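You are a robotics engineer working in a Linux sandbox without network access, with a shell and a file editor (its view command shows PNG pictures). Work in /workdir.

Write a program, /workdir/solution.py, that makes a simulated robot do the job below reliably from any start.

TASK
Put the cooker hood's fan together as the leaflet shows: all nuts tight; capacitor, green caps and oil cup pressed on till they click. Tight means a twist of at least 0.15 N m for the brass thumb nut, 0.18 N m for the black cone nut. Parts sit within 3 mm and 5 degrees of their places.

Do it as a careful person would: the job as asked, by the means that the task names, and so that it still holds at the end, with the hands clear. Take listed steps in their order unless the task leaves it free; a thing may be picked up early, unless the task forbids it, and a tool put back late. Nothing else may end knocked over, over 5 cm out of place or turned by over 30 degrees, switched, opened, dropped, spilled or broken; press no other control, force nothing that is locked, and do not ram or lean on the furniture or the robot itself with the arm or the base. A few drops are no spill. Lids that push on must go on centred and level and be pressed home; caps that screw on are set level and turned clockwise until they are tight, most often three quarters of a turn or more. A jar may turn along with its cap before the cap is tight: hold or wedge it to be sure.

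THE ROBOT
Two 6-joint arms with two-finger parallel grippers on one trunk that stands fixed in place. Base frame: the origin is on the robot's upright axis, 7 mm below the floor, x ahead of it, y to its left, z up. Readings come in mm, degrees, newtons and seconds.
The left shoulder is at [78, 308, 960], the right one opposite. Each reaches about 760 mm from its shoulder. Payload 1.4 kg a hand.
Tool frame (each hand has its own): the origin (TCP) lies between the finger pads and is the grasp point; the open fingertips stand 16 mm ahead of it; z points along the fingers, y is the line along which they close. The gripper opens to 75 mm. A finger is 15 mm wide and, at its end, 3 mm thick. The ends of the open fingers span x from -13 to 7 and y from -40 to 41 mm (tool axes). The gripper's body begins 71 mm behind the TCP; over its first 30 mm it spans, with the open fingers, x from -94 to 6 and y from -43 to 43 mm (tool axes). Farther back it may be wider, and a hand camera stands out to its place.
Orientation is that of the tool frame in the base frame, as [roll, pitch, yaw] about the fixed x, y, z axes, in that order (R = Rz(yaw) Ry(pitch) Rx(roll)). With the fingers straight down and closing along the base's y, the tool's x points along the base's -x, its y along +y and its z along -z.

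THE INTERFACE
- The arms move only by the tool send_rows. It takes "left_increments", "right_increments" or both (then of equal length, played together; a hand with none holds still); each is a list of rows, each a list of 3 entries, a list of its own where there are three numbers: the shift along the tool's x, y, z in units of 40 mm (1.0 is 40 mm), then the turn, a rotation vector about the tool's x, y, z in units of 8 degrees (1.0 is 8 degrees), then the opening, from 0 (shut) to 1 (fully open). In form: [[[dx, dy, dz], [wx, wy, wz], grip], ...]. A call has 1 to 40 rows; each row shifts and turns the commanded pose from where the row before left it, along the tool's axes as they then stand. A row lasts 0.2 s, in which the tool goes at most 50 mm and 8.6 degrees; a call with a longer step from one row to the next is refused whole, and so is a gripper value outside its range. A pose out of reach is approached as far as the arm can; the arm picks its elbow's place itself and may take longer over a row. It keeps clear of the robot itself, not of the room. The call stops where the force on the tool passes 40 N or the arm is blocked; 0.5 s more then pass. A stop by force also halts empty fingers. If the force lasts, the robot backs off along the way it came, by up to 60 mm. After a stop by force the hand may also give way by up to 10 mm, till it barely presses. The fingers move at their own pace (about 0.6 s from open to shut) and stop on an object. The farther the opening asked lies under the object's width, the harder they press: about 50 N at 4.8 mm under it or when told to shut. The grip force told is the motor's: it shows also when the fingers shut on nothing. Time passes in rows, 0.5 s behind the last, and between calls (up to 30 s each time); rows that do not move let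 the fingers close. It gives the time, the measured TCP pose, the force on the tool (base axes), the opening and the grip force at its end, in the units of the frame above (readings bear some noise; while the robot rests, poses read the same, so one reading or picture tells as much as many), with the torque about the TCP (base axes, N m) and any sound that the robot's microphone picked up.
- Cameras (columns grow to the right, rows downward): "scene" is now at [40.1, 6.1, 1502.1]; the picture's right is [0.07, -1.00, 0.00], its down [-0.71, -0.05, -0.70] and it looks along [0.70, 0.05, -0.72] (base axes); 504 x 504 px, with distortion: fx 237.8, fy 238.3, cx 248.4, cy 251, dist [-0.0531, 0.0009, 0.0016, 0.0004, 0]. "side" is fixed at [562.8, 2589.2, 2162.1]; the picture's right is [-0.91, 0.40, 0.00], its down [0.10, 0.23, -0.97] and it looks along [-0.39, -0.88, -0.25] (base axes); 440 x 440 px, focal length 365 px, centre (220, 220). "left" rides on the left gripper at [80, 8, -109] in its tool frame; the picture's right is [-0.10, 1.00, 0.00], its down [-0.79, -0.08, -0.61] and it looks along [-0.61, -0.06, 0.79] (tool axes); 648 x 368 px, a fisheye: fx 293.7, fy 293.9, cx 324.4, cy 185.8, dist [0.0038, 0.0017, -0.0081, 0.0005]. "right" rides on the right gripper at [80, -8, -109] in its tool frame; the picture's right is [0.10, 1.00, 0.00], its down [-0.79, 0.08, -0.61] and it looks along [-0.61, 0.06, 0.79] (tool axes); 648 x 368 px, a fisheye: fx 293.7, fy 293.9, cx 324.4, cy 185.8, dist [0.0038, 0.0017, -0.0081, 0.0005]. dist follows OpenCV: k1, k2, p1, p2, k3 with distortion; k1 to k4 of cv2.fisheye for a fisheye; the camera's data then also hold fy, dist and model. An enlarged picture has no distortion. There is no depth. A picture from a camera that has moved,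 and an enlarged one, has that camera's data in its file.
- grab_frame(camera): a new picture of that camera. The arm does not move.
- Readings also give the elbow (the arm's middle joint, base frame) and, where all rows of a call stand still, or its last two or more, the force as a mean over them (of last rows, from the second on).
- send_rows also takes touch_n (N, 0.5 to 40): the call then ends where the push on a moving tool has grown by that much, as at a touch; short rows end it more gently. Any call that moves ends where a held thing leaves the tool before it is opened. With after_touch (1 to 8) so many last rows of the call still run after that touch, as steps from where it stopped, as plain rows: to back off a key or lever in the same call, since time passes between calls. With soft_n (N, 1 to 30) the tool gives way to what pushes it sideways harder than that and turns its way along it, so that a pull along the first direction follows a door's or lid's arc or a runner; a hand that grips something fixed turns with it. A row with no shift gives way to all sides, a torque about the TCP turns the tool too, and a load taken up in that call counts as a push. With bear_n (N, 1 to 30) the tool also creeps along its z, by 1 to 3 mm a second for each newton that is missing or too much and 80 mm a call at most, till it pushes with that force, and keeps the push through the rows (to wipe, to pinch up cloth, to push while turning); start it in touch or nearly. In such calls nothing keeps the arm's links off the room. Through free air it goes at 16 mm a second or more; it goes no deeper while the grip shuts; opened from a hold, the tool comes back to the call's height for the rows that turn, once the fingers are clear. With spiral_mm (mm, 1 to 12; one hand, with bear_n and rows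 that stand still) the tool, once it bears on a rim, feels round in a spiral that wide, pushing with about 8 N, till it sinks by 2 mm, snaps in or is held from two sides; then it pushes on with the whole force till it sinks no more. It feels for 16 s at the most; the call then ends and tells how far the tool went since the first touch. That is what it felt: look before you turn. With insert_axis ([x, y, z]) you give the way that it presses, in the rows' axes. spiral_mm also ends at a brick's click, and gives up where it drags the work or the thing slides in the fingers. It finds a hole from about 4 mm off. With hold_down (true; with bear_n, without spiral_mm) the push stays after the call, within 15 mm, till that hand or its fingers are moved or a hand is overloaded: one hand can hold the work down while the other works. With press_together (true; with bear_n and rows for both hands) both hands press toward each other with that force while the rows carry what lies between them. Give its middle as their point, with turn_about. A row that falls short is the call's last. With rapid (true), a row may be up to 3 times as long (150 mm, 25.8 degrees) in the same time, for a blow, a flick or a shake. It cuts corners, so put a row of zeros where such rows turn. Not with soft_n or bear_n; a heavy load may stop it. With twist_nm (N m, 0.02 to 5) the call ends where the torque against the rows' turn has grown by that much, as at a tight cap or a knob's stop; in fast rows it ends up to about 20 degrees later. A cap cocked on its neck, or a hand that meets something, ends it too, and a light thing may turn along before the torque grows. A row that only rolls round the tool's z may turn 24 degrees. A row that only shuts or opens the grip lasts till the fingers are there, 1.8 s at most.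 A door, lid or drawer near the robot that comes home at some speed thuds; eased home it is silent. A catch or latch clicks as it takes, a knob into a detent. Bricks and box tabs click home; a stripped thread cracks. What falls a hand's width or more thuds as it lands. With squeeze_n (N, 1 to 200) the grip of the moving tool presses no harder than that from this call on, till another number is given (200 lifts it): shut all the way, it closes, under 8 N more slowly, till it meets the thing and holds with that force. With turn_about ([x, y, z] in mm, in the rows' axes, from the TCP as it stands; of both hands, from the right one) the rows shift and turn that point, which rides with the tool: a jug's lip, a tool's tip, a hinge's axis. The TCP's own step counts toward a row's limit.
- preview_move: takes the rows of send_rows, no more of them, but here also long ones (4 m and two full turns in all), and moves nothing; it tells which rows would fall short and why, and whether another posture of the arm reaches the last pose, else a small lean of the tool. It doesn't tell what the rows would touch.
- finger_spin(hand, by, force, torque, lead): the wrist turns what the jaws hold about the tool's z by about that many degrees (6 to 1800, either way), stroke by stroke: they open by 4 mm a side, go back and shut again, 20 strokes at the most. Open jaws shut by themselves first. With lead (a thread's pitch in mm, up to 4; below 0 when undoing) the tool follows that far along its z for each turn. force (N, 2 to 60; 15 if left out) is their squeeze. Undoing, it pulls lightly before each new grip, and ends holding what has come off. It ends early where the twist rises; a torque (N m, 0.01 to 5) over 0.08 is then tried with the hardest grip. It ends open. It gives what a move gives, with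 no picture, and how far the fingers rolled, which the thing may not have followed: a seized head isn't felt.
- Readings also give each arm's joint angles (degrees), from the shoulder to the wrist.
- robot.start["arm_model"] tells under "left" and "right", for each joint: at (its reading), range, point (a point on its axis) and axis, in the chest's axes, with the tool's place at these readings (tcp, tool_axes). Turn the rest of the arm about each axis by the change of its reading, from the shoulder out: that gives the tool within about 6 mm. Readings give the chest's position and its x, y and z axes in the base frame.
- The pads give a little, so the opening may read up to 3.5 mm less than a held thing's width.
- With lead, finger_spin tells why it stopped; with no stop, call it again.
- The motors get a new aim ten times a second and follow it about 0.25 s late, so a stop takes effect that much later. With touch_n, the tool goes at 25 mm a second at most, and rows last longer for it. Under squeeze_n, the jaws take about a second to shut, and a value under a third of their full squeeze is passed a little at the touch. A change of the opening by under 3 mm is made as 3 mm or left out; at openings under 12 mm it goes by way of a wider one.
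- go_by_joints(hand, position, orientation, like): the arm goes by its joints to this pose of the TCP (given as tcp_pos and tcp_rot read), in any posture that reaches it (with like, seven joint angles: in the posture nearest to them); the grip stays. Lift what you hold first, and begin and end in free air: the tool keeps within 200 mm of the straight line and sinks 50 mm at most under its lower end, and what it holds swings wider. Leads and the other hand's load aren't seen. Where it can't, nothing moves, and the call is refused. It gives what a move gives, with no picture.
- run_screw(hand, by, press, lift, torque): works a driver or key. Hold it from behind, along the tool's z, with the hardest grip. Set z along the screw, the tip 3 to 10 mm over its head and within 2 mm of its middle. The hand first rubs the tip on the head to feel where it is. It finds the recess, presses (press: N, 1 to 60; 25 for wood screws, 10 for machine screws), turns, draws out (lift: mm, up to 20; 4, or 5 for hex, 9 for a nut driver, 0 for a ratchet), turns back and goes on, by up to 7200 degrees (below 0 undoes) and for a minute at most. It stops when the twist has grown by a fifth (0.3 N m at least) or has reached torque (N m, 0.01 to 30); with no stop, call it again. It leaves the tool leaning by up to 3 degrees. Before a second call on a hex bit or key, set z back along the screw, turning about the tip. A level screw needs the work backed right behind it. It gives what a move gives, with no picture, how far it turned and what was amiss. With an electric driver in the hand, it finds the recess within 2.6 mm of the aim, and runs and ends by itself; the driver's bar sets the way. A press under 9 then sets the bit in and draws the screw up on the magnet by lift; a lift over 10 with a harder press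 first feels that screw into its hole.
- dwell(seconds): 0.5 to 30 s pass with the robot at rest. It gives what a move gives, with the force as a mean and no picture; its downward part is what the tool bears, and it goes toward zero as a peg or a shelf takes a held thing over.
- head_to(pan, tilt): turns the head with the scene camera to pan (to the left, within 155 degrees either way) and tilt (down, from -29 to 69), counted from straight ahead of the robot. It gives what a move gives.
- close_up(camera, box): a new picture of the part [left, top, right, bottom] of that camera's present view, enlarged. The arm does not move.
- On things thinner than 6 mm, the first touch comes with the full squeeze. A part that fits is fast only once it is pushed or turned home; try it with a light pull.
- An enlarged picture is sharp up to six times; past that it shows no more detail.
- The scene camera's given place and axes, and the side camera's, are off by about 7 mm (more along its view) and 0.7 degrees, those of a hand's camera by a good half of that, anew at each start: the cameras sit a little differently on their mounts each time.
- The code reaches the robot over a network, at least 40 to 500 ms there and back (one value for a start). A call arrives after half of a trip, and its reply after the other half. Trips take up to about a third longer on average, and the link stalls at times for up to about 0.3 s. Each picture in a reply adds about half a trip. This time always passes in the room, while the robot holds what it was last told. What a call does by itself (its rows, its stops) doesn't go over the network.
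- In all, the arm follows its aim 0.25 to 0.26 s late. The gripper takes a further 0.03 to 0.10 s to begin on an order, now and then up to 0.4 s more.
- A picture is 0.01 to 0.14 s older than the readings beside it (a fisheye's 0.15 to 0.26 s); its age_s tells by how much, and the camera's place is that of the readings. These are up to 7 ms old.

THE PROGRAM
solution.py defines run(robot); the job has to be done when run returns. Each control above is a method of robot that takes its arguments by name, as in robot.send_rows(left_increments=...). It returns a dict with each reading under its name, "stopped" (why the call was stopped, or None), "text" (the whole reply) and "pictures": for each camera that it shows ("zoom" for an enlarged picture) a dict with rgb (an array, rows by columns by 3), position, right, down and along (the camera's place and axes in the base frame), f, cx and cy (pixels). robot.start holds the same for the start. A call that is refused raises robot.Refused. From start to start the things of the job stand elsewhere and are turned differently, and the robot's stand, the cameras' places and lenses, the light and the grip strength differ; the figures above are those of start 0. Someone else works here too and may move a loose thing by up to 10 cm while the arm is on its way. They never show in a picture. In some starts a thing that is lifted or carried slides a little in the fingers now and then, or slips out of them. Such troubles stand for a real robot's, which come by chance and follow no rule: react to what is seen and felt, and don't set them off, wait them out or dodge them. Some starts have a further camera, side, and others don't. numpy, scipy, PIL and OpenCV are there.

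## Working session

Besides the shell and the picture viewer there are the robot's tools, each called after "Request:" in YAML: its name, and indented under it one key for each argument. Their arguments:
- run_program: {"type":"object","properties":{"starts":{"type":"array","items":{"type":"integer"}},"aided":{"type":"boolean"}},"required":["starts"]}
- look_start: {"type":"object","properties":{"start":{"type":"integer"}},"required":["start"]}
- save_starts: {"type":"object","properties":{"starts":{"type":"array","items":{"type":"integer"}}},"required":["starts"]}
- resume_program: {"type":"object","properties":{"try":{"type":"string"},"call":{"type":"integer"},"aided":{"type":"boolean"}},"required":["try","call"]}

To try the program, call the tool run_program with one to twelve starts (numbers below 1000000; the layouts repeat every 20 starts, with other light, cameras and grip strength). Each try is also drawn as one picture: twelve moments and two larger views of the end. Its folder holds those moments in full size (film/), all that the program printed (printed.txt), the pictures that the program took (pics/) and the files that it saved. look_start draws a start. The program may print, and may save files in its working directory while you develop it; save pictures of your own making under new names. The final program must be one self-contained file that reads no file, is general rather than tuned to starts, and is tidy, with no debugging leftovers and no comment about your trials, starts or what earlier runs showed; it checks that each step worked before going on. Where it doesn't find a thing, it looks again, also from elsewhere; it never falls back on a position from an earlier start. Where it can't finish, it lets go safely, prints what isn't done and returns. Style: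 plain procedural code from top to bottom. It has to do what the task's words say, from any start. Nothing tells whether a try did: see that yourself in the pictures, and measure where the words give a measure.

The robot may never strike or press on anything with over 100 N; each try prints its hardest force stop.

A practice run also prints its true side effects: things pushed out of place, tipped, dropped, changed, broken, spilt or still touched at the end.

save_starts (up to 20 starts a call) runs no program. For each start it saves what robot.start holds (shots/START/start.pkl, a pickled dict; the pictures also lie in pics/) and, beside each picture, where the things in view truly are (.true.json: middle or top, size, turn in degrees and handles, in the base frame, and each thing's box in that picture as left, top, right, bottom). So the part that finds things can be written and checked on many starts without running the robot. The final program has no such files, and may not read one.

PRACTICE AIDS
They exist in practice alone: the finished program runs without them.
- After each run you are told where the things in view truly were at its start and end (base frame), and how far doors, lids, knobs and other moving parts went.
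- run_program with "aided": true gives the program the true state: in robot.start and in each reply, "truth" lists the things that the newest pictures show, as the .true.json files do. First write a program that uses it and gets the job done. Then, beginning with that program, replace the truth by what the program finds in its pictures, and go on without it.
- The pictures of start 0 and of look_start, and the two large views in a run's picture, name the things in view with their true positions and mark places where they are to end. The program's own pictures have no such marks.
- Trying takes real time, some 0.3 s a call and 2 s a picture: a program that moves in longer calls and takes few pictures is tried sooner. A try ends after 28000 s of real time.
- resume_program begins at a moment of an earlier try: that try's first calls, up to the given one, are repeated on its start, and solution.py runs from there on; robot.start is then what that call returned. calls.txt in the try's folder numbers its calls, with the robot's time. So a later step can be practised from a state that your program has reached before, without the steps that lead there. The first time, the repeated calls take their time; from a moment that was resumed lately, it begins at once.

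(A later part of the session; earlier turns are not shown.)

```bash
cd /workdir; cat src/m0_head.py src/m5_vision.py
```

```text
"""Puts the cooker hood's fan together as its leaflet shows.

The arms calibrate themselves on the back plate, find the parts with the hand
cameras and pull the plate within reach. Then each part is stood upright if need
be, picked, lined up by eye, seated, pressed or screwed home, and checked.

Lengths are in mm, angles in degrees, poses are 4 x 4 matrices in the base frame.
"""
import contextlib
import heapq
import itertools
import math
import pickle, time, traceback  #DEV

import cv2
import numpy as np

cv2.setNumThreads(1)  #DEV
np.set_printoptions(precision=2, suppress=True, linewidth=220)  #DEV
SIDE = {'left': 1.0, 'right': -1.0}
OTHER = {'left': 'right', 'right': 'left'}
UP = np.array([0.0, 0.0, 1.0])

ARM = {}     # for each hand: its readings, command, calibration and load
WORLD = {}   # the robot, the table, the mats, the plate and the parts
DEV = {'n': 0, 'log': None, 'save': True}  #DEV
def note(*words):  #DEV
    DEV['log'] = DEV['log'] or open('log.txt', 'w')  #DEV
    print('%4.0f %4d' % (WORLD.get('clock', 0), DEV.get('calls', 0)), *[round(float(w), 2) if isinstance(w, (float, np.floating)) else w for w in words], file=DEV['log'], flush=True)  #DEV
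# ------------------------------------------------------------------- seeing

FISHEYE_FOCAL, FISHEYE_CENTRE, FISHEYE_SIZE = 293.8, np.array([324.0, 185.0]), np.array([648, 368])


def camera_now(hand):
    return tool_now(hand) @ camera_mount(hand, ARM[hand]['calibration'])


def take_view(hand, centre, half):
    """An enlarged picture of a square of the hand camera's frame."""
    half = min(max(half, 54), 184)
    centre = np.clip(centre, half, FISHEYE_SIZE - half)
    box = [int(round(edge)) for edge in np.r_[centre - half, centre + half]]
    picture = WORLD['robot'].close_up(camera=hand, box=box)['pictures']['zoom']
    DEV['calls'] += 1  #DEV
    axes = np.array([picture['right'], picture['down'], picture['along']]).T
    q = inverse(hand, pose(axes, picture['position']) @ invert(CAMERA_MOUNT[hand]))
    if q is not None:
        store_joints(hand, q)
    view = {'rgb': picture['rgb'], 'focal': picture['f'], 'centre': np.array([picture['cx'], picture['cy']]) - 0.5,
            'hand': hand, 'q': ARM[hand]['q'], 'camera': camera_now(hand)}
    view['free'] = free_pixels(view, tool_now(hand), ARM[hand]['width'])
    DEV['n'] += 1; view['n'] = DEV['n']; view['width'] = ARM[hand]['width']; view['tool'] = tool_now(hand)  #DEV
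    pickle.dump({k: (v if k != 'rgb' else cv2.imencode('.jpg', v, [1, 96, cv2.IMWRITE_JPEG_SAMPLING_FACTOR, cv2.IMWRITE_JPEG_SAMPLING_FACTOR_444])[1]) for k, v in view.items() if k != 'free'}, open('view%03d.pkl' % DEV['n'], 'wb'))  #DEV
    return view


def photograph(hand, point, radius):
    """An enlarged picture of a ball in space."""
    seen = apply(invert(camera_now(hand)), point)
    centre = FISHEYE_CENTRE + FISHEYE_FOCAL * math.atan2(length(seen[:2]), seen[2]) * unit(seen[:2])
    return take_view(hand, centre, FISHEYE_FOCAL * math.atan(radius / length(seen)))


def project(view, points):
    seen = apply(invert(view['camera']), points)
    return seen[..., :2] / np.maximum(seen[..., 2:], 1) * view['focal'] + view['centre']


def back_project(view, pixel, height):
    ray = view['camera'][:3, :3] @ np.r_[(pixel - view['centre']) / view['focal'], 1]
    return view['camera'][:3, 3] + ray * (height - view['camera'][2, 3]) / min(ray[2], -0.05)


def free_pixels(view, tool, width):
    """Marks what the hand's own fingers and body leave uncovered."""
    free = np.zeros(view['rgb'].shape[:2], np.uint8)
    free[2:-2, 2:-2] = 1
    border = int(view['focal'] * (0.012 if WORLD['mats'] else 0.04))
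    pieces = [finger_corners(width, side)[rows] for side in (1, -1) for rows in (slice(30), slice(24, 42), slice(36, 54))]
    for corners in pieces + [box_corners(HAND_BOXES[0])]:
        hull = cv2.convexHull(project(view, apply(tool, corners)).astype(np.int32))
        cv2.fillConvexPoly(free, hull, 0)
        cv2.polylines(free, [hull], True, 0, 2 * border + 1)
    return free


def is_free(view, pixels):
    cells = np.clip(np.round(pixels).astype(int), 0, np.array(view['free'].shape[::-1]) - 1)
    return view['free'][cells[..., 1], cells[..., 0]] > 0


# Each colour's log red/green, log blue/green and log brightness, and how much each may vary.
COLOURS = {'wood': ((0.26, -0.27, 4.85), (0.05, 0.06, 0.6)), 'yellow': ((0.13, -0.51, 5.03), (0.05, 0.09, 0.5)),
           'orange': ((0.39, -0.38, 4.97), (0.05, 0.06, 0.4)), 'grey': ((0.02, -0.04, 4.95), (0.08, 0.08, 0.7)),
           'black': ((0.0, 0.01, 4.35), (0.08, 0.08, 0.35)), 'white': ((0.04, -0.07, 5.35), (0.07, 0.07, 0.25)),
           'red': ((0.81, -0.12, 4.55), (0.15, 0.1, 0.6)), 'green': ((-0.6, -0.5, 4.65), (0.2, 0.2, 0.6)),
           'blue': ((-0.35, 0.4, 4.65), (0.2, 0.2, 0.6)), 'brass': ((0.26, -0.82, 4.45), (0.08, 0.14, 0.4)),
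           'brown': ((0.44, -0.58, 4.6), (0.08, 0.1, 0.3)), 'slate': ((-0.01, 0.0, 4.4), (0.1, 0.15, 0.35))}


def colours(view):
    """The picture at half size in log colours, balanced on the table and the mats."""
    if 'colours' not in view:
        logs = np.log(cv2.resize(view['rgb'], None, fx=0.5, fy=0.5, interpolation=cv2.INTER_AREA) + np.float32(8))
        image = cv2.transform(logs, np.array([[1, -1, 0], [0, -1, 1], [1 / 3] * 3]))
        sample = image[::4, ::4][view['free'][::8, ::8] > 0]
        ground = np.array([COLOURS[name][0] for name in ('wood', 'yellow', 'orange', 'grey')])
        casts = np.array(list(itertools.product(np.arange(-0.09, 0.1, 0.03), repeat=2)))
        misses = np.linalg.norm((sample[::5, None] - ground)[None, ..., :2] - casts[:, None, None], axis=3).min(axis=2)
        cast = casts[(np.minimum(misses, 0.06).mean(axis=1) + 0.1 * np.hypot(*casts.T)).argmin()]
        offsets = sample[:, None] - ground[:3]
        near = offsets[np.linalg.norm(offsets[..., :2] - cast, axis=2) < 0.05]
        view['colours'] = image - np.float32(np.median(near, axis=0) if len(near) > 150 else np.r_[cast, 0])
        view['cast'] = cast  #DEV
    return view['colours']


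def likeness(view, colour):
    """How much each free pixel of the half-size picture is of this colour."""
    middle, sigma = np.float32(COLOURS[colour])
    misses = cv2.transform(np.square((colours(view) - middle) / sigma), np.ones((1, 3)))
    return np.exp(-0.5 * misses) * view['free'][::2, ::2]


def gradients(view):
    if 'gradients' not in view:
        image = 20 * np.sqrt(cv2.GaussianBlur(view['rgb'].astype(np.float32), (0, 0), 0.9) + 10)
        view['gradients'] = [cv2.Sobel(image, -1, 1, 0, scale=0.125), cv2.Sobel(image, -1, 0, 1, scale=0.125)]
    return view['gradients']


def edge_maps(view):
    """Edge strength in each of eight directions, at a quarter of the picture's size."""
    if 'edge_maps' not in view:
        gx, gy = gradients(view)
        xx, yy, xy = [cv2.pyrDown(cv2.transform(product, np.ones((1, 3)))) for product in (gx * gx, gy * gy, gx * gy)]
        view['edge_maps'] = []
        for angle in np.arange(8) * math.pi / 8:
            c, s = math.cos(angle), math.sin(angle)
            power = xx * (c * c) + yy * (s * s) + xy * (2 * c * s)
            strength = power / (power + 8) * np.square(np.square(power / (xx + yy + 1e-6)))
            coarse = cv2.dilate(strength, np.ones((3, 3), np.uint8))[::2, ::2]
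            view['edge_maps'].append(cv2.GaussianBlur(coarse, (0, 0), 0.7))
    return view['edge_maps']


def hidden_by(shape, frame, points, eye):
    """Which points this solid hides from the eye."""
    back = np.linalg.inv(frame)
    points, eye = apply(back, points), apply(back, eye)
    far = np.linalg.norm(eye - points, axis=1, keepdims=True)
    rays = (eye - points) / far
    near = np.linalg.norm(np.cross(shape['centre'] - points, rays), axis=1) < shape['size']
    p, d, far = points[near], rays[near], far[near]
    level = shape['cones'][:, 3] == shape['cones'][:, 5]
    with np.errstate(all='ignore'):
        x, y, r0, z0, r1, _ = shape['cones'][level].T
        t = (z0 - p[:, 2:]) / d[:, 2:]
        r = np.hypot(p[:, :1] + t * d[:, :1] - x, p[:, 1:2] + t * d[:, 1:2] - y)
        hit = ((t > 0.6) & (t < far) & ((r - r0) * (r - r1) < 0)).any(axis=1)
        x, y, r0, z0, r1, z1 = shape['cones'][~level].T
        slope = (r1 - r0) / (z1 - z0)
        x, y, r = p[:, :1] - x, p[:, 1:2] - y, r0 + slope * (p[:, 2:] - z0) - 0.02
        a = d[:, :1] ** 2 + d[:, 1:2] ** 2 - (slope * d[:, 2:]) ** 2
        b = x * d[:, :1] + y * d[:, 1:2] - r * slope * d[:, 2:]
        root = np.sqrt(b * b - a * (x * x + y * y - r * r))
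        for t in ((root - b) / a, (-root - b) / a):
            z = p[:, 2:] + t * d[:, 2:]
            hit |= ((t > 0.6) & (t < far) & ((z - z0) * (z - z1) < 0)).any(axis=1)
        for low, high, turn in shape['blocks']:
            t0, t1 = (low + 0.02 - p @ turn) / (d @ turn), (high - 0.02 - p @ turn) / (d @ turn)
            enter, leave = np.minimum(t0, t1).max(axis=1), np.maximum(t0, t1).min(axis=1)
            hit |= (leave > enter) & (leave > 0.6) & (enter < far[:, 0])
    near[near] = hit
    return near


def is_hidden(view, points, solids):
    """Which points lie outside the picture, or behind the hand or one of these solids."""
    hidden = ~is_free(view, project(view, points))
    for shape, frame in solids:
        hidden[~hidden] = hidden_by(shape, frame, points[~hidden], view['camera'][:3, 3])
    return hidden


def edges_of(shape, frame, eye):
    """Points and tangents of a solid's creases and of its silhouette from the eye."""
    eye = apply(np.linalg.inv(frame), eye)
    x, y, radius, z, slope, rise = shape['walls'].T
    cosine = (radius + slope * (eye[2] - z)) / (np.hypot(eye[0] - x, eye[1] - y) + 1e-6)
    shown = np.einsum('nij,nj->ni', shape['flanks'], eye - shape['creases']).prod(axis=1) <= 0
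    points, tangents = [shape['creases'][shown]], [shape['tangents'][shown]]
    for side in (1, -1):
        angle = np.arctan2(eye[1] - y, eye[0] - x) + side * np.arccos(np.clip(cosine, -1, 1))
        c, s, real = np.cos(angle), np.sin(angle), np.abs(cosine) < 1
        points.append(np.c_[x + radius * c, y + radius * s, z][real])
        tangents.append(np.c_[slope * c * rise, slope * s * rise, rise][real])
    return apply(frame, np.vstack(points)), np.vstack(tangents) @ frame[:3, :3].T


def outline(view, model, frame, blockers=()):
    """The visible edges of a model (shapes with their poses in it): points, pixels, normals, lengths."""
    eye = view['camera'][:3, 3]
    solids = [(shape, frame @ seat) for shape, seat in model]
    points, tangents = map(np.vstack, zip(*[edges_of(shape, at, eye) for shape, at in solids]))
    shown = ~is_hidden(view, points, list(blockers) + solids[::-1])
    points, pixels = points[shown], project(view, points[shown])
    along = project(view, points + 0.01 * tangents[shown]) - pixels
    lengths = np.linalg.norm(along, axis=1) + 1e-9
    return points, pixels, along[:, ::-1] * (1, -1) / lengths[:, None], 100 * lengths


def edges_across(view, pixels, normals, reach):
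    """Offsets and strengths of the picture's edges along each normal."""
    steps = np.arange(-reach - 1, reach + 2)
    where = (pixels[:, None] + steps[:, None] * normals[:, None]).astype(np.float32)
    gx, gy = [cv2.remap(gradient, where, None, cv2.INTER_LINEAR) for gradient in gradients(view)]
    power = np.square(gx * normals[:, None, :1] + gy * normals[:, None, 1:]).sum(axis=2)
    strength = power / (power + 4) * (power / ((gx * gx + gy * gy).sum(axis=2) + 1e-6)) ** 4
    size = np.sqrt(power)
    a, b, c = size[:, :-2], size[:, 1:-1], size[:, 2:]
    offsets = steps[1:-1] + np.clip(0.5 * (a - c) / np.minimum(a - 2 * b + c, -1e-6), -0.5, 0.5)
    return offsets, np.where((b >= a) & (b > c), strength[:, 1:-1], 0)


def pixel_rates(view, points):
    """How each point's pixel moves with the point."""
    axes = view['camera'][:3, :3].T
    seen = apply(invert(view['camera']), points)[..., None]
    return (axes[:2] - seen[..., :2, :] / seen[..., 2:, :] * axes[2]) * view['focal'] / seen[..., 2:, :]


def align(view, model, frame, doubt, blockers=()):
    """Slides the model's outline over the picture to where it matches best."""
    points, pixels, normals, lengths = outline(view, model, frame, blockers)
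    if len(points) < 10:
        return frame, 0.0
    rates = pixel_rates(view, points.mean(axis=0))
    scatter = rates @ doubt[:3, :3] @ rates.T + 4 * np.eye(2)
    reach = min(45, 1 + int(0.6 * math.sqrt(scatter.diagonal().max())))
    maps = [np.pad(strength, reach + 1) for strength in edge_maps(view)]
    votes = np.zeros((2 * reach + 1, 2 * reach + 1), np.float32)
    bins = np.round(np.arctan2(normals[:, 1], normals[:, 0]) * 8 / math.pi).astype(int) % 8
    for (x, y), direction in zip((np.round(pixels / 4).astype(int) + 1).tolist(), bins.tolist()):
        votes += maps[direction][y:y + 2 * reach + 1, x:x + 2 * reach + 1]
    shifts = 4.0 * (np.indices(votes.shape)[::-1].reshape(2, -1).T - reach)
    scores = votes.ravel() / len(points) - 0.008 * (shifts @ np.linalg.inv(scatter) * shifts).sum(axis=1)
    best = shifts[scores.argmax()]
    return shifted(frame, doubt[:3, :3] @ rates.T @ np.linalg.solve(scatter, best)), scores.max()


def fit(view, model, expected, doubt, blockers=(), start=None, widths=(4, 2.5, 1.5, 1.0)):
    """Fits a model's pose to the picture's edges, given the expected pose and its covariance.

    The result's score is the share of the model's edges that the picture shows.
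    """
    frame = align(view, model, expected, doubt, blockers)[0] if start is None else start
    middle = pose(np.eye(3), model[0][0]['centre'])
    trust = np.linalg.inv(doubt)
    for width in widths:
        points, pixels, normals, lengths = outline(view, model, frame, blockers)
        if len(points) < 10:
            return {'pose': expected, 'doubt': doubt, 'score': 0.0, 'support': 0.0}
        local = apply(invert(frame), points)
        offsets, strengths = edges_across(view, pixels, normals, int(3 * width) + 1)
        lengths = np.minimum(lengths, 15)
        for _ in range(4):
            points, pivot = apply(frame, local), (frame @ middle)[:3, 3]
            misses = offsets - ((project(view, points) - pixels) * normals).sum(axis=1, keepdims=True)
            odds = strengths * np.exp(-0.5 * np.square(misses / width))
            total = odds.sum(axis=1)
            weights = total / (total + 0.25) * lengths / max(15, lengths.sum() / 80) / width
            slopes = np.einsum('ni,nij->nj', normals, pixel_rates(view, points))
            slopes = np.c_[slopes, np.radians(np.cross(points - pivot, slopes))]
            firmness = slopes.T @ (slopes * weights[:, None]) + trust
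            pull = slopes.T @ (weights * (odds * misses).sum(axis=1) / (total + 1e-9))
            step = np.linalg.solve(firmness, pull + trust @ difference(expected @ middle, frame @ middle))
            frame = shifted(turned_about(frame, pivot, rotation_of(step[3:])), step[:3])
    found = (strengths * np.exp(-0.5 * np.square(misses / 1.5))).max(axis=1)
    return {'pose': frame, 'doubt': np.linalg.inv(firmness), 'score': found @ lengths / lengths.sum(),
            'support': (found - 0.25) @ lengths}


def model_of(kind):
    return [(SHAPES[kind], np.eye(4))]


def blockers_for(hand, *but):
    """The solids that may stand between this hand's camera and what it looks at."""
    solids = [(SHAPES[thing['kind']], pose_of(thing)) for thing in things(*but)]
    solids += [(make_shape([], [((2 - x, 2 - y, 0), (x - 2, y - 2, z - 2.5), 0)], 80), frame)
               for frame, (x, y, z) in WORLD['mats']]
    load = load_of(hand)
    return solids + ([(load[0], tool_now(hand) @ load[1])] if load else [])


def viewpoints(hand, point, nearest, farthest, count, askew=10):
    """Random postures from which the hand's camera has a point in its open field."""
    random = WORLD['random']
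    back = invert(camera_mount(hand, ARM[hand]['calibration']))
    bearing = heading(point - shoulder(hand))
    found = []
    for _ in range(60 * count):
        gaze = (rot_z(bearing + random.uniform(-60, 60)) @ rot_y(180 - random.uniform(12, 62))
                @ rot_z(90 + random.uniform(-2, 2) * askew))
        axes = gaze @ rot_x(-random.uniform(4, 20)) @ rot_y(random.uniform(-askew, askew))
        q = joints_for(hand, pose(axes, point - gaze[:, 2] * random.uniform(nearest, farthest)) @ back, 3)
        if q is not None:
            found.append(q)
        if len(found) == count:
            break
    return found
def show(view, label, *items):  #DEV
    image = view['rgb'][..., ::-1].copy()  #DEV
    for model, frame, *rest in items:  #DEV
        for u in outline(view, model, frame, *rest)[1]: cv2.circle(image, tuple(np.round(u * 8).astype(int)), 10, (255, 0, 255), -1, cv2.LINE_AA, 3)  #DEV
    image = image[::-1, ::-1].copy()  #DEV
    for colour, thick in (((0, 0, 0), 6), ((255, 255, 255), 2)): cv2.putText(image, '%d %s' % (view['n'], label), (8, 634), 0, 1.1, colour, thick)  #DEV
    if DEV['save']: cv2.imwrite('v%03d.jpg' % view['n'], image)  #DEV
    return image  #DEV
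```

```bash
cd /workdir; cat src/m8_handle.py
```

```text
# ------------------------------------------------------ picking and setting down

# For each kind: the width that is gripped, the height of the pads on the part,
# the least height of the fingertips, and the squeeze in newtons.
GRIPS = {'capacitor': (18, 20, 14, 200), 'rubber mount': (20, 6, 2, 12), 'motor': (52, 18, 9, 200),
         'thumb nut': (22, 12.5, 4, 200), 'spacer': (18, 6, 2, 30), 'impeller': (24, 11, 6.6, 200),
         'cone nut': (27.5, 8, 2, 200), 'housing': (3, 116, 111.6, 200), 'green cap': (16, 9, 2.5, 30),
         'grease guard': (36, 35, 31.1, 200), 'oil cup': (46, 13, 4, 30)}
COLLAR_RADIUS = 51.5
AZIMUTHS = range(0, 360, 15)
UPRIGHT_TILTS = (12, 18, 6, 24, 0, 30, 36, 42, 48, 54, -12, -24, -36)


def is_endwise(kind, grasp):
    """A grasp is its azimuth, its tilt and a side: of the housing's collar, or of another part's two ends."""
    return kind != 'housing' and grasp[2] != 0


def facing(kind, grasp):
    return rot_z(grasp[0]) @ rot_x(90 * grasp[2] * is_endwise(kind, grasp))


def grasp_pose(kind, grasp):
    """The tool's pose in the part's frame."""
    _, tilt, side = grasp
    _, height, floor, _ = GRIPS[kind]
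    axes = facing(kind, grasp) @ rot_y(-tilt) @ FINGERS_DOWN
    if is_endwise(kind, grasp):
        return pose(axes, SHAPES[kind]['centre'] - axes @ PAD)
    tips = 6 * abs(axes[2, 2]) + 6.3 * abs(axes[2, 0])
    if abs(tilt) < 70:
        height = max(height, floor + tips)
    elif abs(tilt) > 110:
        height = min(height, SHAPES[kind]['height'] - 2 - tips)
    return pose(axes, height * UP + side * COLLAR_RADIUS * axes[:, 1] - axes @ PAD)


def grip_width(kind, grasp):
    if is_endwise(kind, grasp):
        return SHAPES[kind]['height']
    return 32 if kind == 'capacitor' and grasp[0] % 180 else GRIPS[kind][0]


def open_width(kind, grasp):
    return grip_width(kind, grasp) + (20 if kind == 'housing' else 12)


def posture_cost(hand, tools, width, points, least=3.5):
    """How awkward these poses of the tool are, or None where one is out of reach or touches something."""
    joints = list(itertools.takewhile(lambda q: q is not None, (joints_for(hand, tool, 1) for tool in tools)))
    if len(joints) < len(tools):
        return None
    if min(clearance(hand, tool, width, points) for tool in tools) < least:
        return None
    gap = min(gap_to_hand(apply(invert(tool), points), width + 4) for tool in tools)
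    return 1.5 * max(0, 10 - min(map(room_in_joints, joints))) + 2 * max(0, 8 - gap) + 0.04 * abs(joints[0][5])


def levelled(part):
    """A round part's frame, spun about its axis so that its y is level."""
    frame = part['pose']
    if part['kind'] in YAW_PERIOD or abs(frame[2, 2]) > 0.997:
        return frame
    return frame @ pose(rot_z(heading(frame[2])))


def picking_pose(kind, frame, grasp):
    """The tool's pose on a loose part, raised or shifted by what the fingertips need; None if that is too much."""
    tool = frame @ grasp_pose(kind, grasp)
    tips = np.vstack([finger_corners(width, side)[:12] for side in (1, -1)
                      for width in (grip_width(kind, grasp), open_width(kind, grasp))])
    by_curved_sides = kind != 'capacitor' and abs(frame[2, 2]) < 0.7 and not is_endwise(kind, grasp)
    highest = min(apply(tool, PAD)[2] + (-1 if by_curved_sides else 4.5), apply(frame, SHAPES[kind]['skin'])[:, 2].max() - 4)
    for rise in np.arange(0, max(highest - apply(tool, tips)[:, 2].min(), 0.1), 0.5):
        for aside in (0, 1, -1):
            moved = shifted(tool, rise * UP + aside * min(3 * rise, 3.5) * np.cross(tool[:3, 1], UP))
            if gap_to_ground(apply(moved, tips)) > 3.6 - WORLD['slack']:
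                return moved
    return None


def pick_cost(hand, kind, frame, grasp, points):
    nominal = frame @ grasp_pose(kind, grasp)
    if abs(nominal[2, 1]) > 0.45 or joints_for(hand, nominal) is None:
        return None
    if is_endwise(kind, grasp) and frame[2, :3] @ facing(kind, grasp)[:, 0] > -0.8:
        return None
    tool = picking_pose(kind, frame, grasp)
    failures = sum(length(difference(nominal, failed)) < 25 for failed in ARM[hand]['failed grasps'])
    if tool is None or failures > 1:
        return None
    tools = [shifted(tool, rise * UP) for rise in (0, 12, 28)]
    cost = posture_cost(hand, tools, open_width(kind, grasp), points, (2.3 if kind in BIG_KINDS else 3.5) - WORLD['slack'])
    return cost and (cost + 2 * length((tool - nominal)[:3, 3]) + 0.3 * abs(angle_between(tool[:3, 0], UP) - 102)
                     + 15 * abs(tool[2, 1]) + 10 * is_endwise(kind, grasp) + 25 * failures)


def grasps_of(kind, tilts):
    azimuths = range(0, 360, 90) if kind == 'capacitor' else AZIMUTHS
    sides = (1, -1) if kind == 'housing' else (0,)
    endwise = itertools.product((0, 90, 180, 270), [tilt for tilt in tilts if tilt > 0], (1, -1))
    return list(itertools.product(azimuths, tilts, sides)) + list(endwise) * (90 in tilts)


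def picks(hand, part, frame, tilts, *but):
    """The grasps with which this hand can take a part that lies at frame, the best first."""
    points = obstacles(*but, *[part] * (part['kind'] not in BIG_KINDS), near=frame[:3, 3])
    costs = [(pick_cost(hand, part['kind'], frame, grasp, points), grasp) for grasp in grasps_of(part['kind'], tilts)]
    return sorted(item for item in costs if item[0] is not None)


def sight_part(hand, part, extra):
    """Refines a loose part's pose from where the hand is now; tells whether it is there."""
    kind = part['kind']
    view, blockers = photograph(hand, middle_of(part), SHAPES[kind]['size'] + 12), blockers_for(hand, part)
    found = fit(view, model_of(kind), part['pose'], part['doubt'] + extra, blockers, widths=(7, 4, 2.5, 1.5, 1))
    note('sight part', view['n'], found['score'], difference(found['pose'], part['pose']))  #DEV
    show(view, 'part %.2f' % found['score'], (model_of(kind), found['pose'], blockers))  #DEV
    if found['score'] < least_score(kind) - 0.08:
        return False
    part['pose'], part['doubt'] = found['pose'], found['doubt']
    return True


def in_base_axes(tool, doubt):
    axes = np.kron(np.eye(2), tool[:3, :3])
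    return axes @ doubt @ axes.T


def sight_load(hand, view):
    """Measures how the part sits in the fingers, where it may have slid or turned."""
    arm = ARM[hand]
    tool, model = tool_now(hand), model_of(arm['part']['kind'])
    expected, blockers = tool @ arm['hold'], blockers_for(hand)[:-1]
    pivot = 0.5 if arm['part']['kind'] in SCREWED else 1.5
    found = fit(view, model, expected, in_base_axes(tool, spread(0.6, 0.4, 0.6, 0.6, pivot, 0.6)), blockers, expected)
    if found['score'] < arm['sharpness'] - 0.08:
        doubt = in_base_axes(tool, spread(3, 0.5, 3, 2, 4 * pivot, 2))
        fits = []
        for drop, turn in itertools.product(np.arange(0, min(0.7 * model[0][0]['height'], 22), 7), (-16, -8, 0, 8, 16)):
            guess = turned_about(shifted(expected, -drop * UP), apply(tool, PAD), rotation_of(turn * tool[:3, 1]))
            other = fit(view, model, guess, doubt, blockers, widths=(9, 6, 4, 2.5, 1.5, 1))
            fits.append((other['support'] * (0.92 if turn else 1), other))
        best = max(fits, key=lambda item: item[0])[1]
        found = best if best['score'] > found['score'] + 0.1 else found
    note('load', view['n'], found['score'], difference(invert(tool) @ found['pose'], arm['hold']))  #DEV
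    arm['hold'], arm['sharpness'] = invert(tool) @ found['pose'], max(found['score'], arm['sharpness'] - 0.04)


def photograph_load(hand):
    shape, hold = load_of(hand)
    return photograph(hand, apply(tool_now(hand) @ hold, 0.4 * shape['centre']), 1.1 * shape['size'] + 16)


def is_holding(hand):
    """Whether the part is still between the fingers. If not, it is taken to lie below them."""
    arm, part = ARM[hand], ARM[hand]['part']
    if part and abs(arm['width'] - arm['held_width']) > min(3.5, 0.6 * arm['held_width']):
        note('LOST', arm['part']['kind'], arm['width'], arm['held_width'])  #DEV
        let_go(hand, 12)
        lowest = apply(part['pose'], SHAPES[part['kind']]['skin'])[:, 2].min()
        part['pose'] = shifted(part['pose'], (levels_near(middle_of(part), 2)[-1] - lowest) * UP)
    return arm['part'] is not None


def close_on(hand, part, width, squeeze):
    """Shuts the jaws on a part, and tells whether they hold something of this width."""
    arm = ARM[hand]
    set_jaws(hand, 0, squeeze)
    note('closed', part['kind'], arm['width'], width)  #DEV
    if not max(0.6, width - 4.5) < arm['width'] < width + 2.5:
        set_jaws(hand, width + 12)
        return False
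    hold = invert(tool_now(hand)) @ pose_of(part)
    arm.update(part=part, hold=hold, first_hold=hold, held_width=arm['width'], sharpness=0.75)
    return True


def let_go(hand, extra):
    arm = ARM[hand]
    part, arm['part'] = arm['part'], None
    part['pose'], part['doubt'] = tool_now(hand) @ arm['hold'], spread(1, 1, 1, 3, 3, 3)
    set_jaws(hand, arm['held_width'] + extra)


def rise(hand, height, speed=12):
    return glide(hand, shifted(tool_now(hand), height * UP), speed)


def lift(hand, height):
    """Raises the load and tells whether it came along. How far the arm falls short tells a big part's weight."""
    part, goal = ARM[hand]['part'], shifted(tool_now(hand), height * UP)
    wanted = joints_for(hand, goal, -2.5)
    for _ in range(3):
        glide(hand, goal)
        if wanted is None or part['kind'] not in BIG_KINDS:
            break
        sag = sag_per_newton(hand, wanted)
        extra = sag @ (wanted - ARM[hand]['q']) / (sag @ sag)
        part['weight'] = min(max(part.get('weight', 0) + extra, 0), 10)
        note('weight', part['weight'], wanted - ARM[hand]['q'], sag)  #DEV
        if extra < 1.5:
            break
    return is_holding(hand)


def travel_above(hand, tool, height):
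    """Takes the hand to this height over a pose, or to as much of it as the arm reaches."""
    postures = (joints_for(hand, shifted(tool, share * height * UP), -3) for share in (1, 0.7, 0.4))
    return travel(hand, next((q for q in postures if q is not None), None))


def reach_for(hand, part, grip):
    """Lowers the open fingers round a part, guided by eye; tells whether they got there."""
    if not glide(hand, part['pose'] @ grip, 8):
        return False
    trim(hand, part['pose'] @ grip, 1)
    if not sight_part(hand, part, spread(1, 1, 0.3, 0.5, 0.5, 0.5)):
        return False
    trim(hand, part['pose'] @ grip, 0.8)
    note('at grasp', difference(part['pose'] @ grip, tool_now(hand)))  #DEV
    return is_near(hand, part['pose'] @ grip, 5)


def take_hold(hand, part, grasp):
    """Grips a part where it lies; tells whether the hand has it."""
    arm, kind = ARM[hand], part['kind']
    note('PICK', hand, kind, grasp, part['pose'][:3, 3])  #DEV
    arm['opening'] = open_width(kind, grasp)
    tool = picking_pose(kind, part['pose'], grasp)
    if tool is None:
        return False
    if not travel_above(hand, tool, 28):
        arm['failed grasps'].append(tool)
        return False
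    grip = invert(part['pose']) @ tool
    if not sight_part(hand, part, spread(2, 2, 1, 1, 1, 1)):
        WORLD['surprise'] = middle_of(part)
        return False
    if reach_for(hand, part, grip) and close_on(hand, part, grip_width(kind, grasp), GRIPS[kind][3]):
        pads = apply(arm['hold'] @ grip, PAD)
        squared = turned_about(arm['hold'], pads, swing((arm['hold'] @ grip)[:3, 1], (0, 1, 0)))
        arm['hold'] = shifted(squared, (0, -pads[1], 0))
        view = photograph_load(hand)
        sight_load(hand, view)
        show(view, 'held', (model_of(kind), tool_now(hand) @ arm['hold']))  #DEV
        return True
    arm['failed grasps'].append(tool)
    WORLD['surprise'] = middle_of(part)
    rise(hand, 28)
    return False


def pick(hand, part, grasp):
    return take_hold(hand, part, grasp) and lift(hand, 28)


def free_spots(part, hands, central=False):
    """Flat places with room for a part, those that suit these hands first: beside the plate's lane, or in it."""
    big, spare = part['kind'] in BIG_KINDS, 1 - WORLD['slack'] / 3.3
    girth = SHAPES[part['kind']]['girth' if big else 'size']
    foot = min(girth, 81)
    points = obstacles(part)
    needed = np.where(points[:, 2] > WORLD['table'] + 55, girth, foot)
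    spots = []
    for depth in np.arange(WORLD['edge'], WORLD['foot'][1], 25):
        for across in np.arange(WORLD['right'] - 125, WORLD['left'], 25):
            spot = apply(WORLD['bench'], (depth, across, 0))
            on_plate = np.abs(apply(invert(WORLD['plate']['pose']), spot)[:2]).max() < PLATE_SLAB[0]
            if (on_plate or abs(across) < 130 + girth) != central or not on_bench(spot, foot + 45 * spare):
                continue
            room, level = (np.hypot(*(points - spot).T[:2]) - needed).min(), levels_near(spot, foot + 12)[-1]
            if room > 22 * spare and levels_near(spot, (foot + 12) * (0.4 + 0.6 * spare))[0] == level:
                strain = sum(abs(length((spot - shoulder(hand))[:2]) - 370) for hand in hands)
                spots.append((strain - 2 * min(room, 90), (*spot[:2], level)))
    chosen = []
    for _, spot in sorted(spots):
        if len(chosen) < 14 and all(math.dist(spot, other) > 45 for other in chosen):
            chosen.append(np.array(spot))
    return chosen + [part['pose'][:3, 3]] * int(big and not central and tilt_of(part['pose']) < 1.5)


def setting_down(hand, part, grasp, quarters, spots, wanted):
    """Where a part in this grasp can be set down so that wanted holds: the tool's pose, or None.

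    quarters is 0 for upright, 1 or -1 for on its side, and 2 or -2 for upside down.
    """
    kind = part['kind']
    tilt = grasp[1]
    exact = tilt - 90 * quarters
    pitches = [pitch for pitch in dict.fromkeys((exact, min(max(exact, -35), 46)))
               if abs(pitch - exact) < (3 if kind in BIG_KINDS else 14) and -46 < pitch < 70]
    if is_endwise(kind, grasp) and quarters != 1:
        return None
    grip, centre = grasp_pose(kind, grasp), SHAPES[kind]['centre']
    for spot, pitch in itertools.product(spots, pitches):
        points = obstacles(part, near=spot)
        for yaw in heading(spot - shoulder(hand)) + np.array([0, 25, -25, 50, -50, 75, -75, 100, -100]):
            released, resting = [rot_z(yaw) @ rot_y(angle) @ facing(kind, grasp).T for angle in (tilt - pitch, 90 * quarters)]
            tool = pose(released, spot + resting_height(kind, released) * UP - released @ centre) @ grip
            frame = pose(resting, spot + resting_height(kind, resting) * UP - resting @ centre)
            cost = posture_cost(hand, [shifted(tool, height * UP) for height in (2.5, 30)], open_width(kind, grasp), points)
            if cost is not None and cost < 12 and wanted(frame):
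                return tool @ invert(grip)
    return None


def room_below(hand, level):
    """How far the hand can sink till its load is at this level, or till it nears the ground itself."""
    arm, tool = ARM[hand], tool_now(hand)
    corners = np.vstack([BODY_CORNERS, finger_corners(arm['width'], 1), finger_corners(arm['width'], -1)])
    lowest = apply(tool @ arm['hold'], SHAPES[arm['part']['kind']]['skin'])[:, 2].min()
    return min(lowest - level, gap_to_ground(apply(tool, corners)) - 2.5)


def set_down(hand, frame):
    """Sets the held part down at frame and lets go of it, unless something is in the way."""
    arm = ARM[hand]
    note('SET DOWN', hand, frame[:3, 3], tilt_of(frame))  #DEV
    level = apply(frame, SHAPES[arm['part']['kind']]['skin'])[:, 2].min()
    tool, points = frame @ invert(arm['hold']), obstacles(near=frame[:3, 3])
    pivoted = angle_between(arm['hold'][:3, 2], arm['first_hold'][:3, 2]) > 12
    if pivoted or posture_cost(hand, [shifted(tool, 6 * UP)], arm['width'], points, 1) is None:
        tool = frame @ invert(arm['first_hold'])
    if not (travel_above(hand, tool, 22) and is_holding(hand)):
        return
    sight_load(hand, photograph_load(hand))
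    for _ in range(3):
        drop = room_below(hand, level)
        if drop < 4:
            trim(hand, shifted(tool_now(hand), -drop * UP), 0.6, 2)
            break
        rise(hand, 1 - drop, 6)
    note('down', room_below(hand, level))  #DEV
    if room_below(hand, level) < 14:
        let_go(hand, 12)
    else:
        WORLD['surprise'] = frame[:3, 3]
    rise(hand, 30)


def put_aside(hand, grasp):
    """Empties a hand: its part goes to a free spot, or else back to where it was taken from."""
    for attempt in range(4):
        if not is_holding(hand):
            return
        part = ARM[hand]['part']
        small = part['kind'] not in BIG_KINDS
        if small:
            review()
        spots = free_spots(part, [hand])[3 * attempt:]
        targets = (setting_down(hand, part, grasp, quarters, spots, lambda frame: True)
                   for quarters in (0, small * round(grasp[1] / 90)))
        set_down(hand, next((target for target in targets if target is not None), part['pose']))
    if is_holding(hand):
        raise RuntimeError('there is no room to set the %s down' % ARM[hand]['part']['kind'])


def tilts_near(frame):
    return [tilt for tilt in range(-174, 181, 6) if abs(abs(tilt) - tilt_of(frame)) < 56]


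def regrasp(part, placer, wanted, briefly=False):
    """Takes a part and sets it down nearer to upright, or else where it is easier to get at.

    If it is to stay there only briefly, that may be on or near the plate, which both hands reach.
    """
    frame = part['pose'] = levelled(part)
    lying = round(tilt_of(frame) / 90)
    options = {hand: picks(hand, part, frame, tilts_near(frame)) for hand in SIDE}

    def can_go_on(at):
        tilts = ((12, 24), (48, 54, -48, -42), (144, 138, -138, -132))[round(tilt_of(at) / 90)]
        return any(picks(hand, part, at, tilts) for hand in SIDE)

    aims = [(0, wanted, False)] + [(0, wanted, True)] * briefly
    aims += [(turns, can_go_on, False) for turns in range(lying + 1) if lying]
    aims += [(lying, lambda at: length((at - frame)[:2, 3]) > 40, False)]
    for turns, suits, central in aims:
        for hand in sorted(SIDE, key=lambda hand: options[hand][:1] or [(999,)]):
            spots = free_spots(part, {hand, placer}, central) if options[hand] else []
            best = {grasp[1:]: (cost, grasp) for cost, grasp in reversed(options[hand])}
            for _, grasp in sorted(best.values()):
                target = setting_down(hand, part, grasp, turns if grasp[1] > 0 else -turns, spots, suits)
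                if target is not None:
                    if pick(hand, part, grasp):
                        set_down(hand, target)
                        put_aside(hand, grasp)
                    return True
    note('NO REGRASP', part['kind'], {hand: len(options[hand]) for hand in SIDE})  #DEV
    return False


def move_away(part):
    nearer = min(SIDE, key=lambda hand: reach_to(hand, part))
    return not inspect(part) or regrasp(part, nearer, lambda at: length((at - part['pose'])[:2, 3]) > 90)


def make_room_for(part):
    """Moves a loose neighbour, if possible the one that keeps most grasps off a part."""
    frame = levelled(part)

    def grasps_without(*others):
        return sum(len(picks(hand, part, frame, tilts_near(frame), *others)) for hand in SIDE)

    def distance(other):
        return length(middle_of(other) - middle_of(part)) - SHAPES[other['kind']]['girth']

    others = sorted([other for other in loose() if other is not part and distance(other) < 170], key=distance)
    if grasps_without(*others) > grasps_without():
        any(map(move_away, sorted(others, key=grasps_without, reverse=True)))
```

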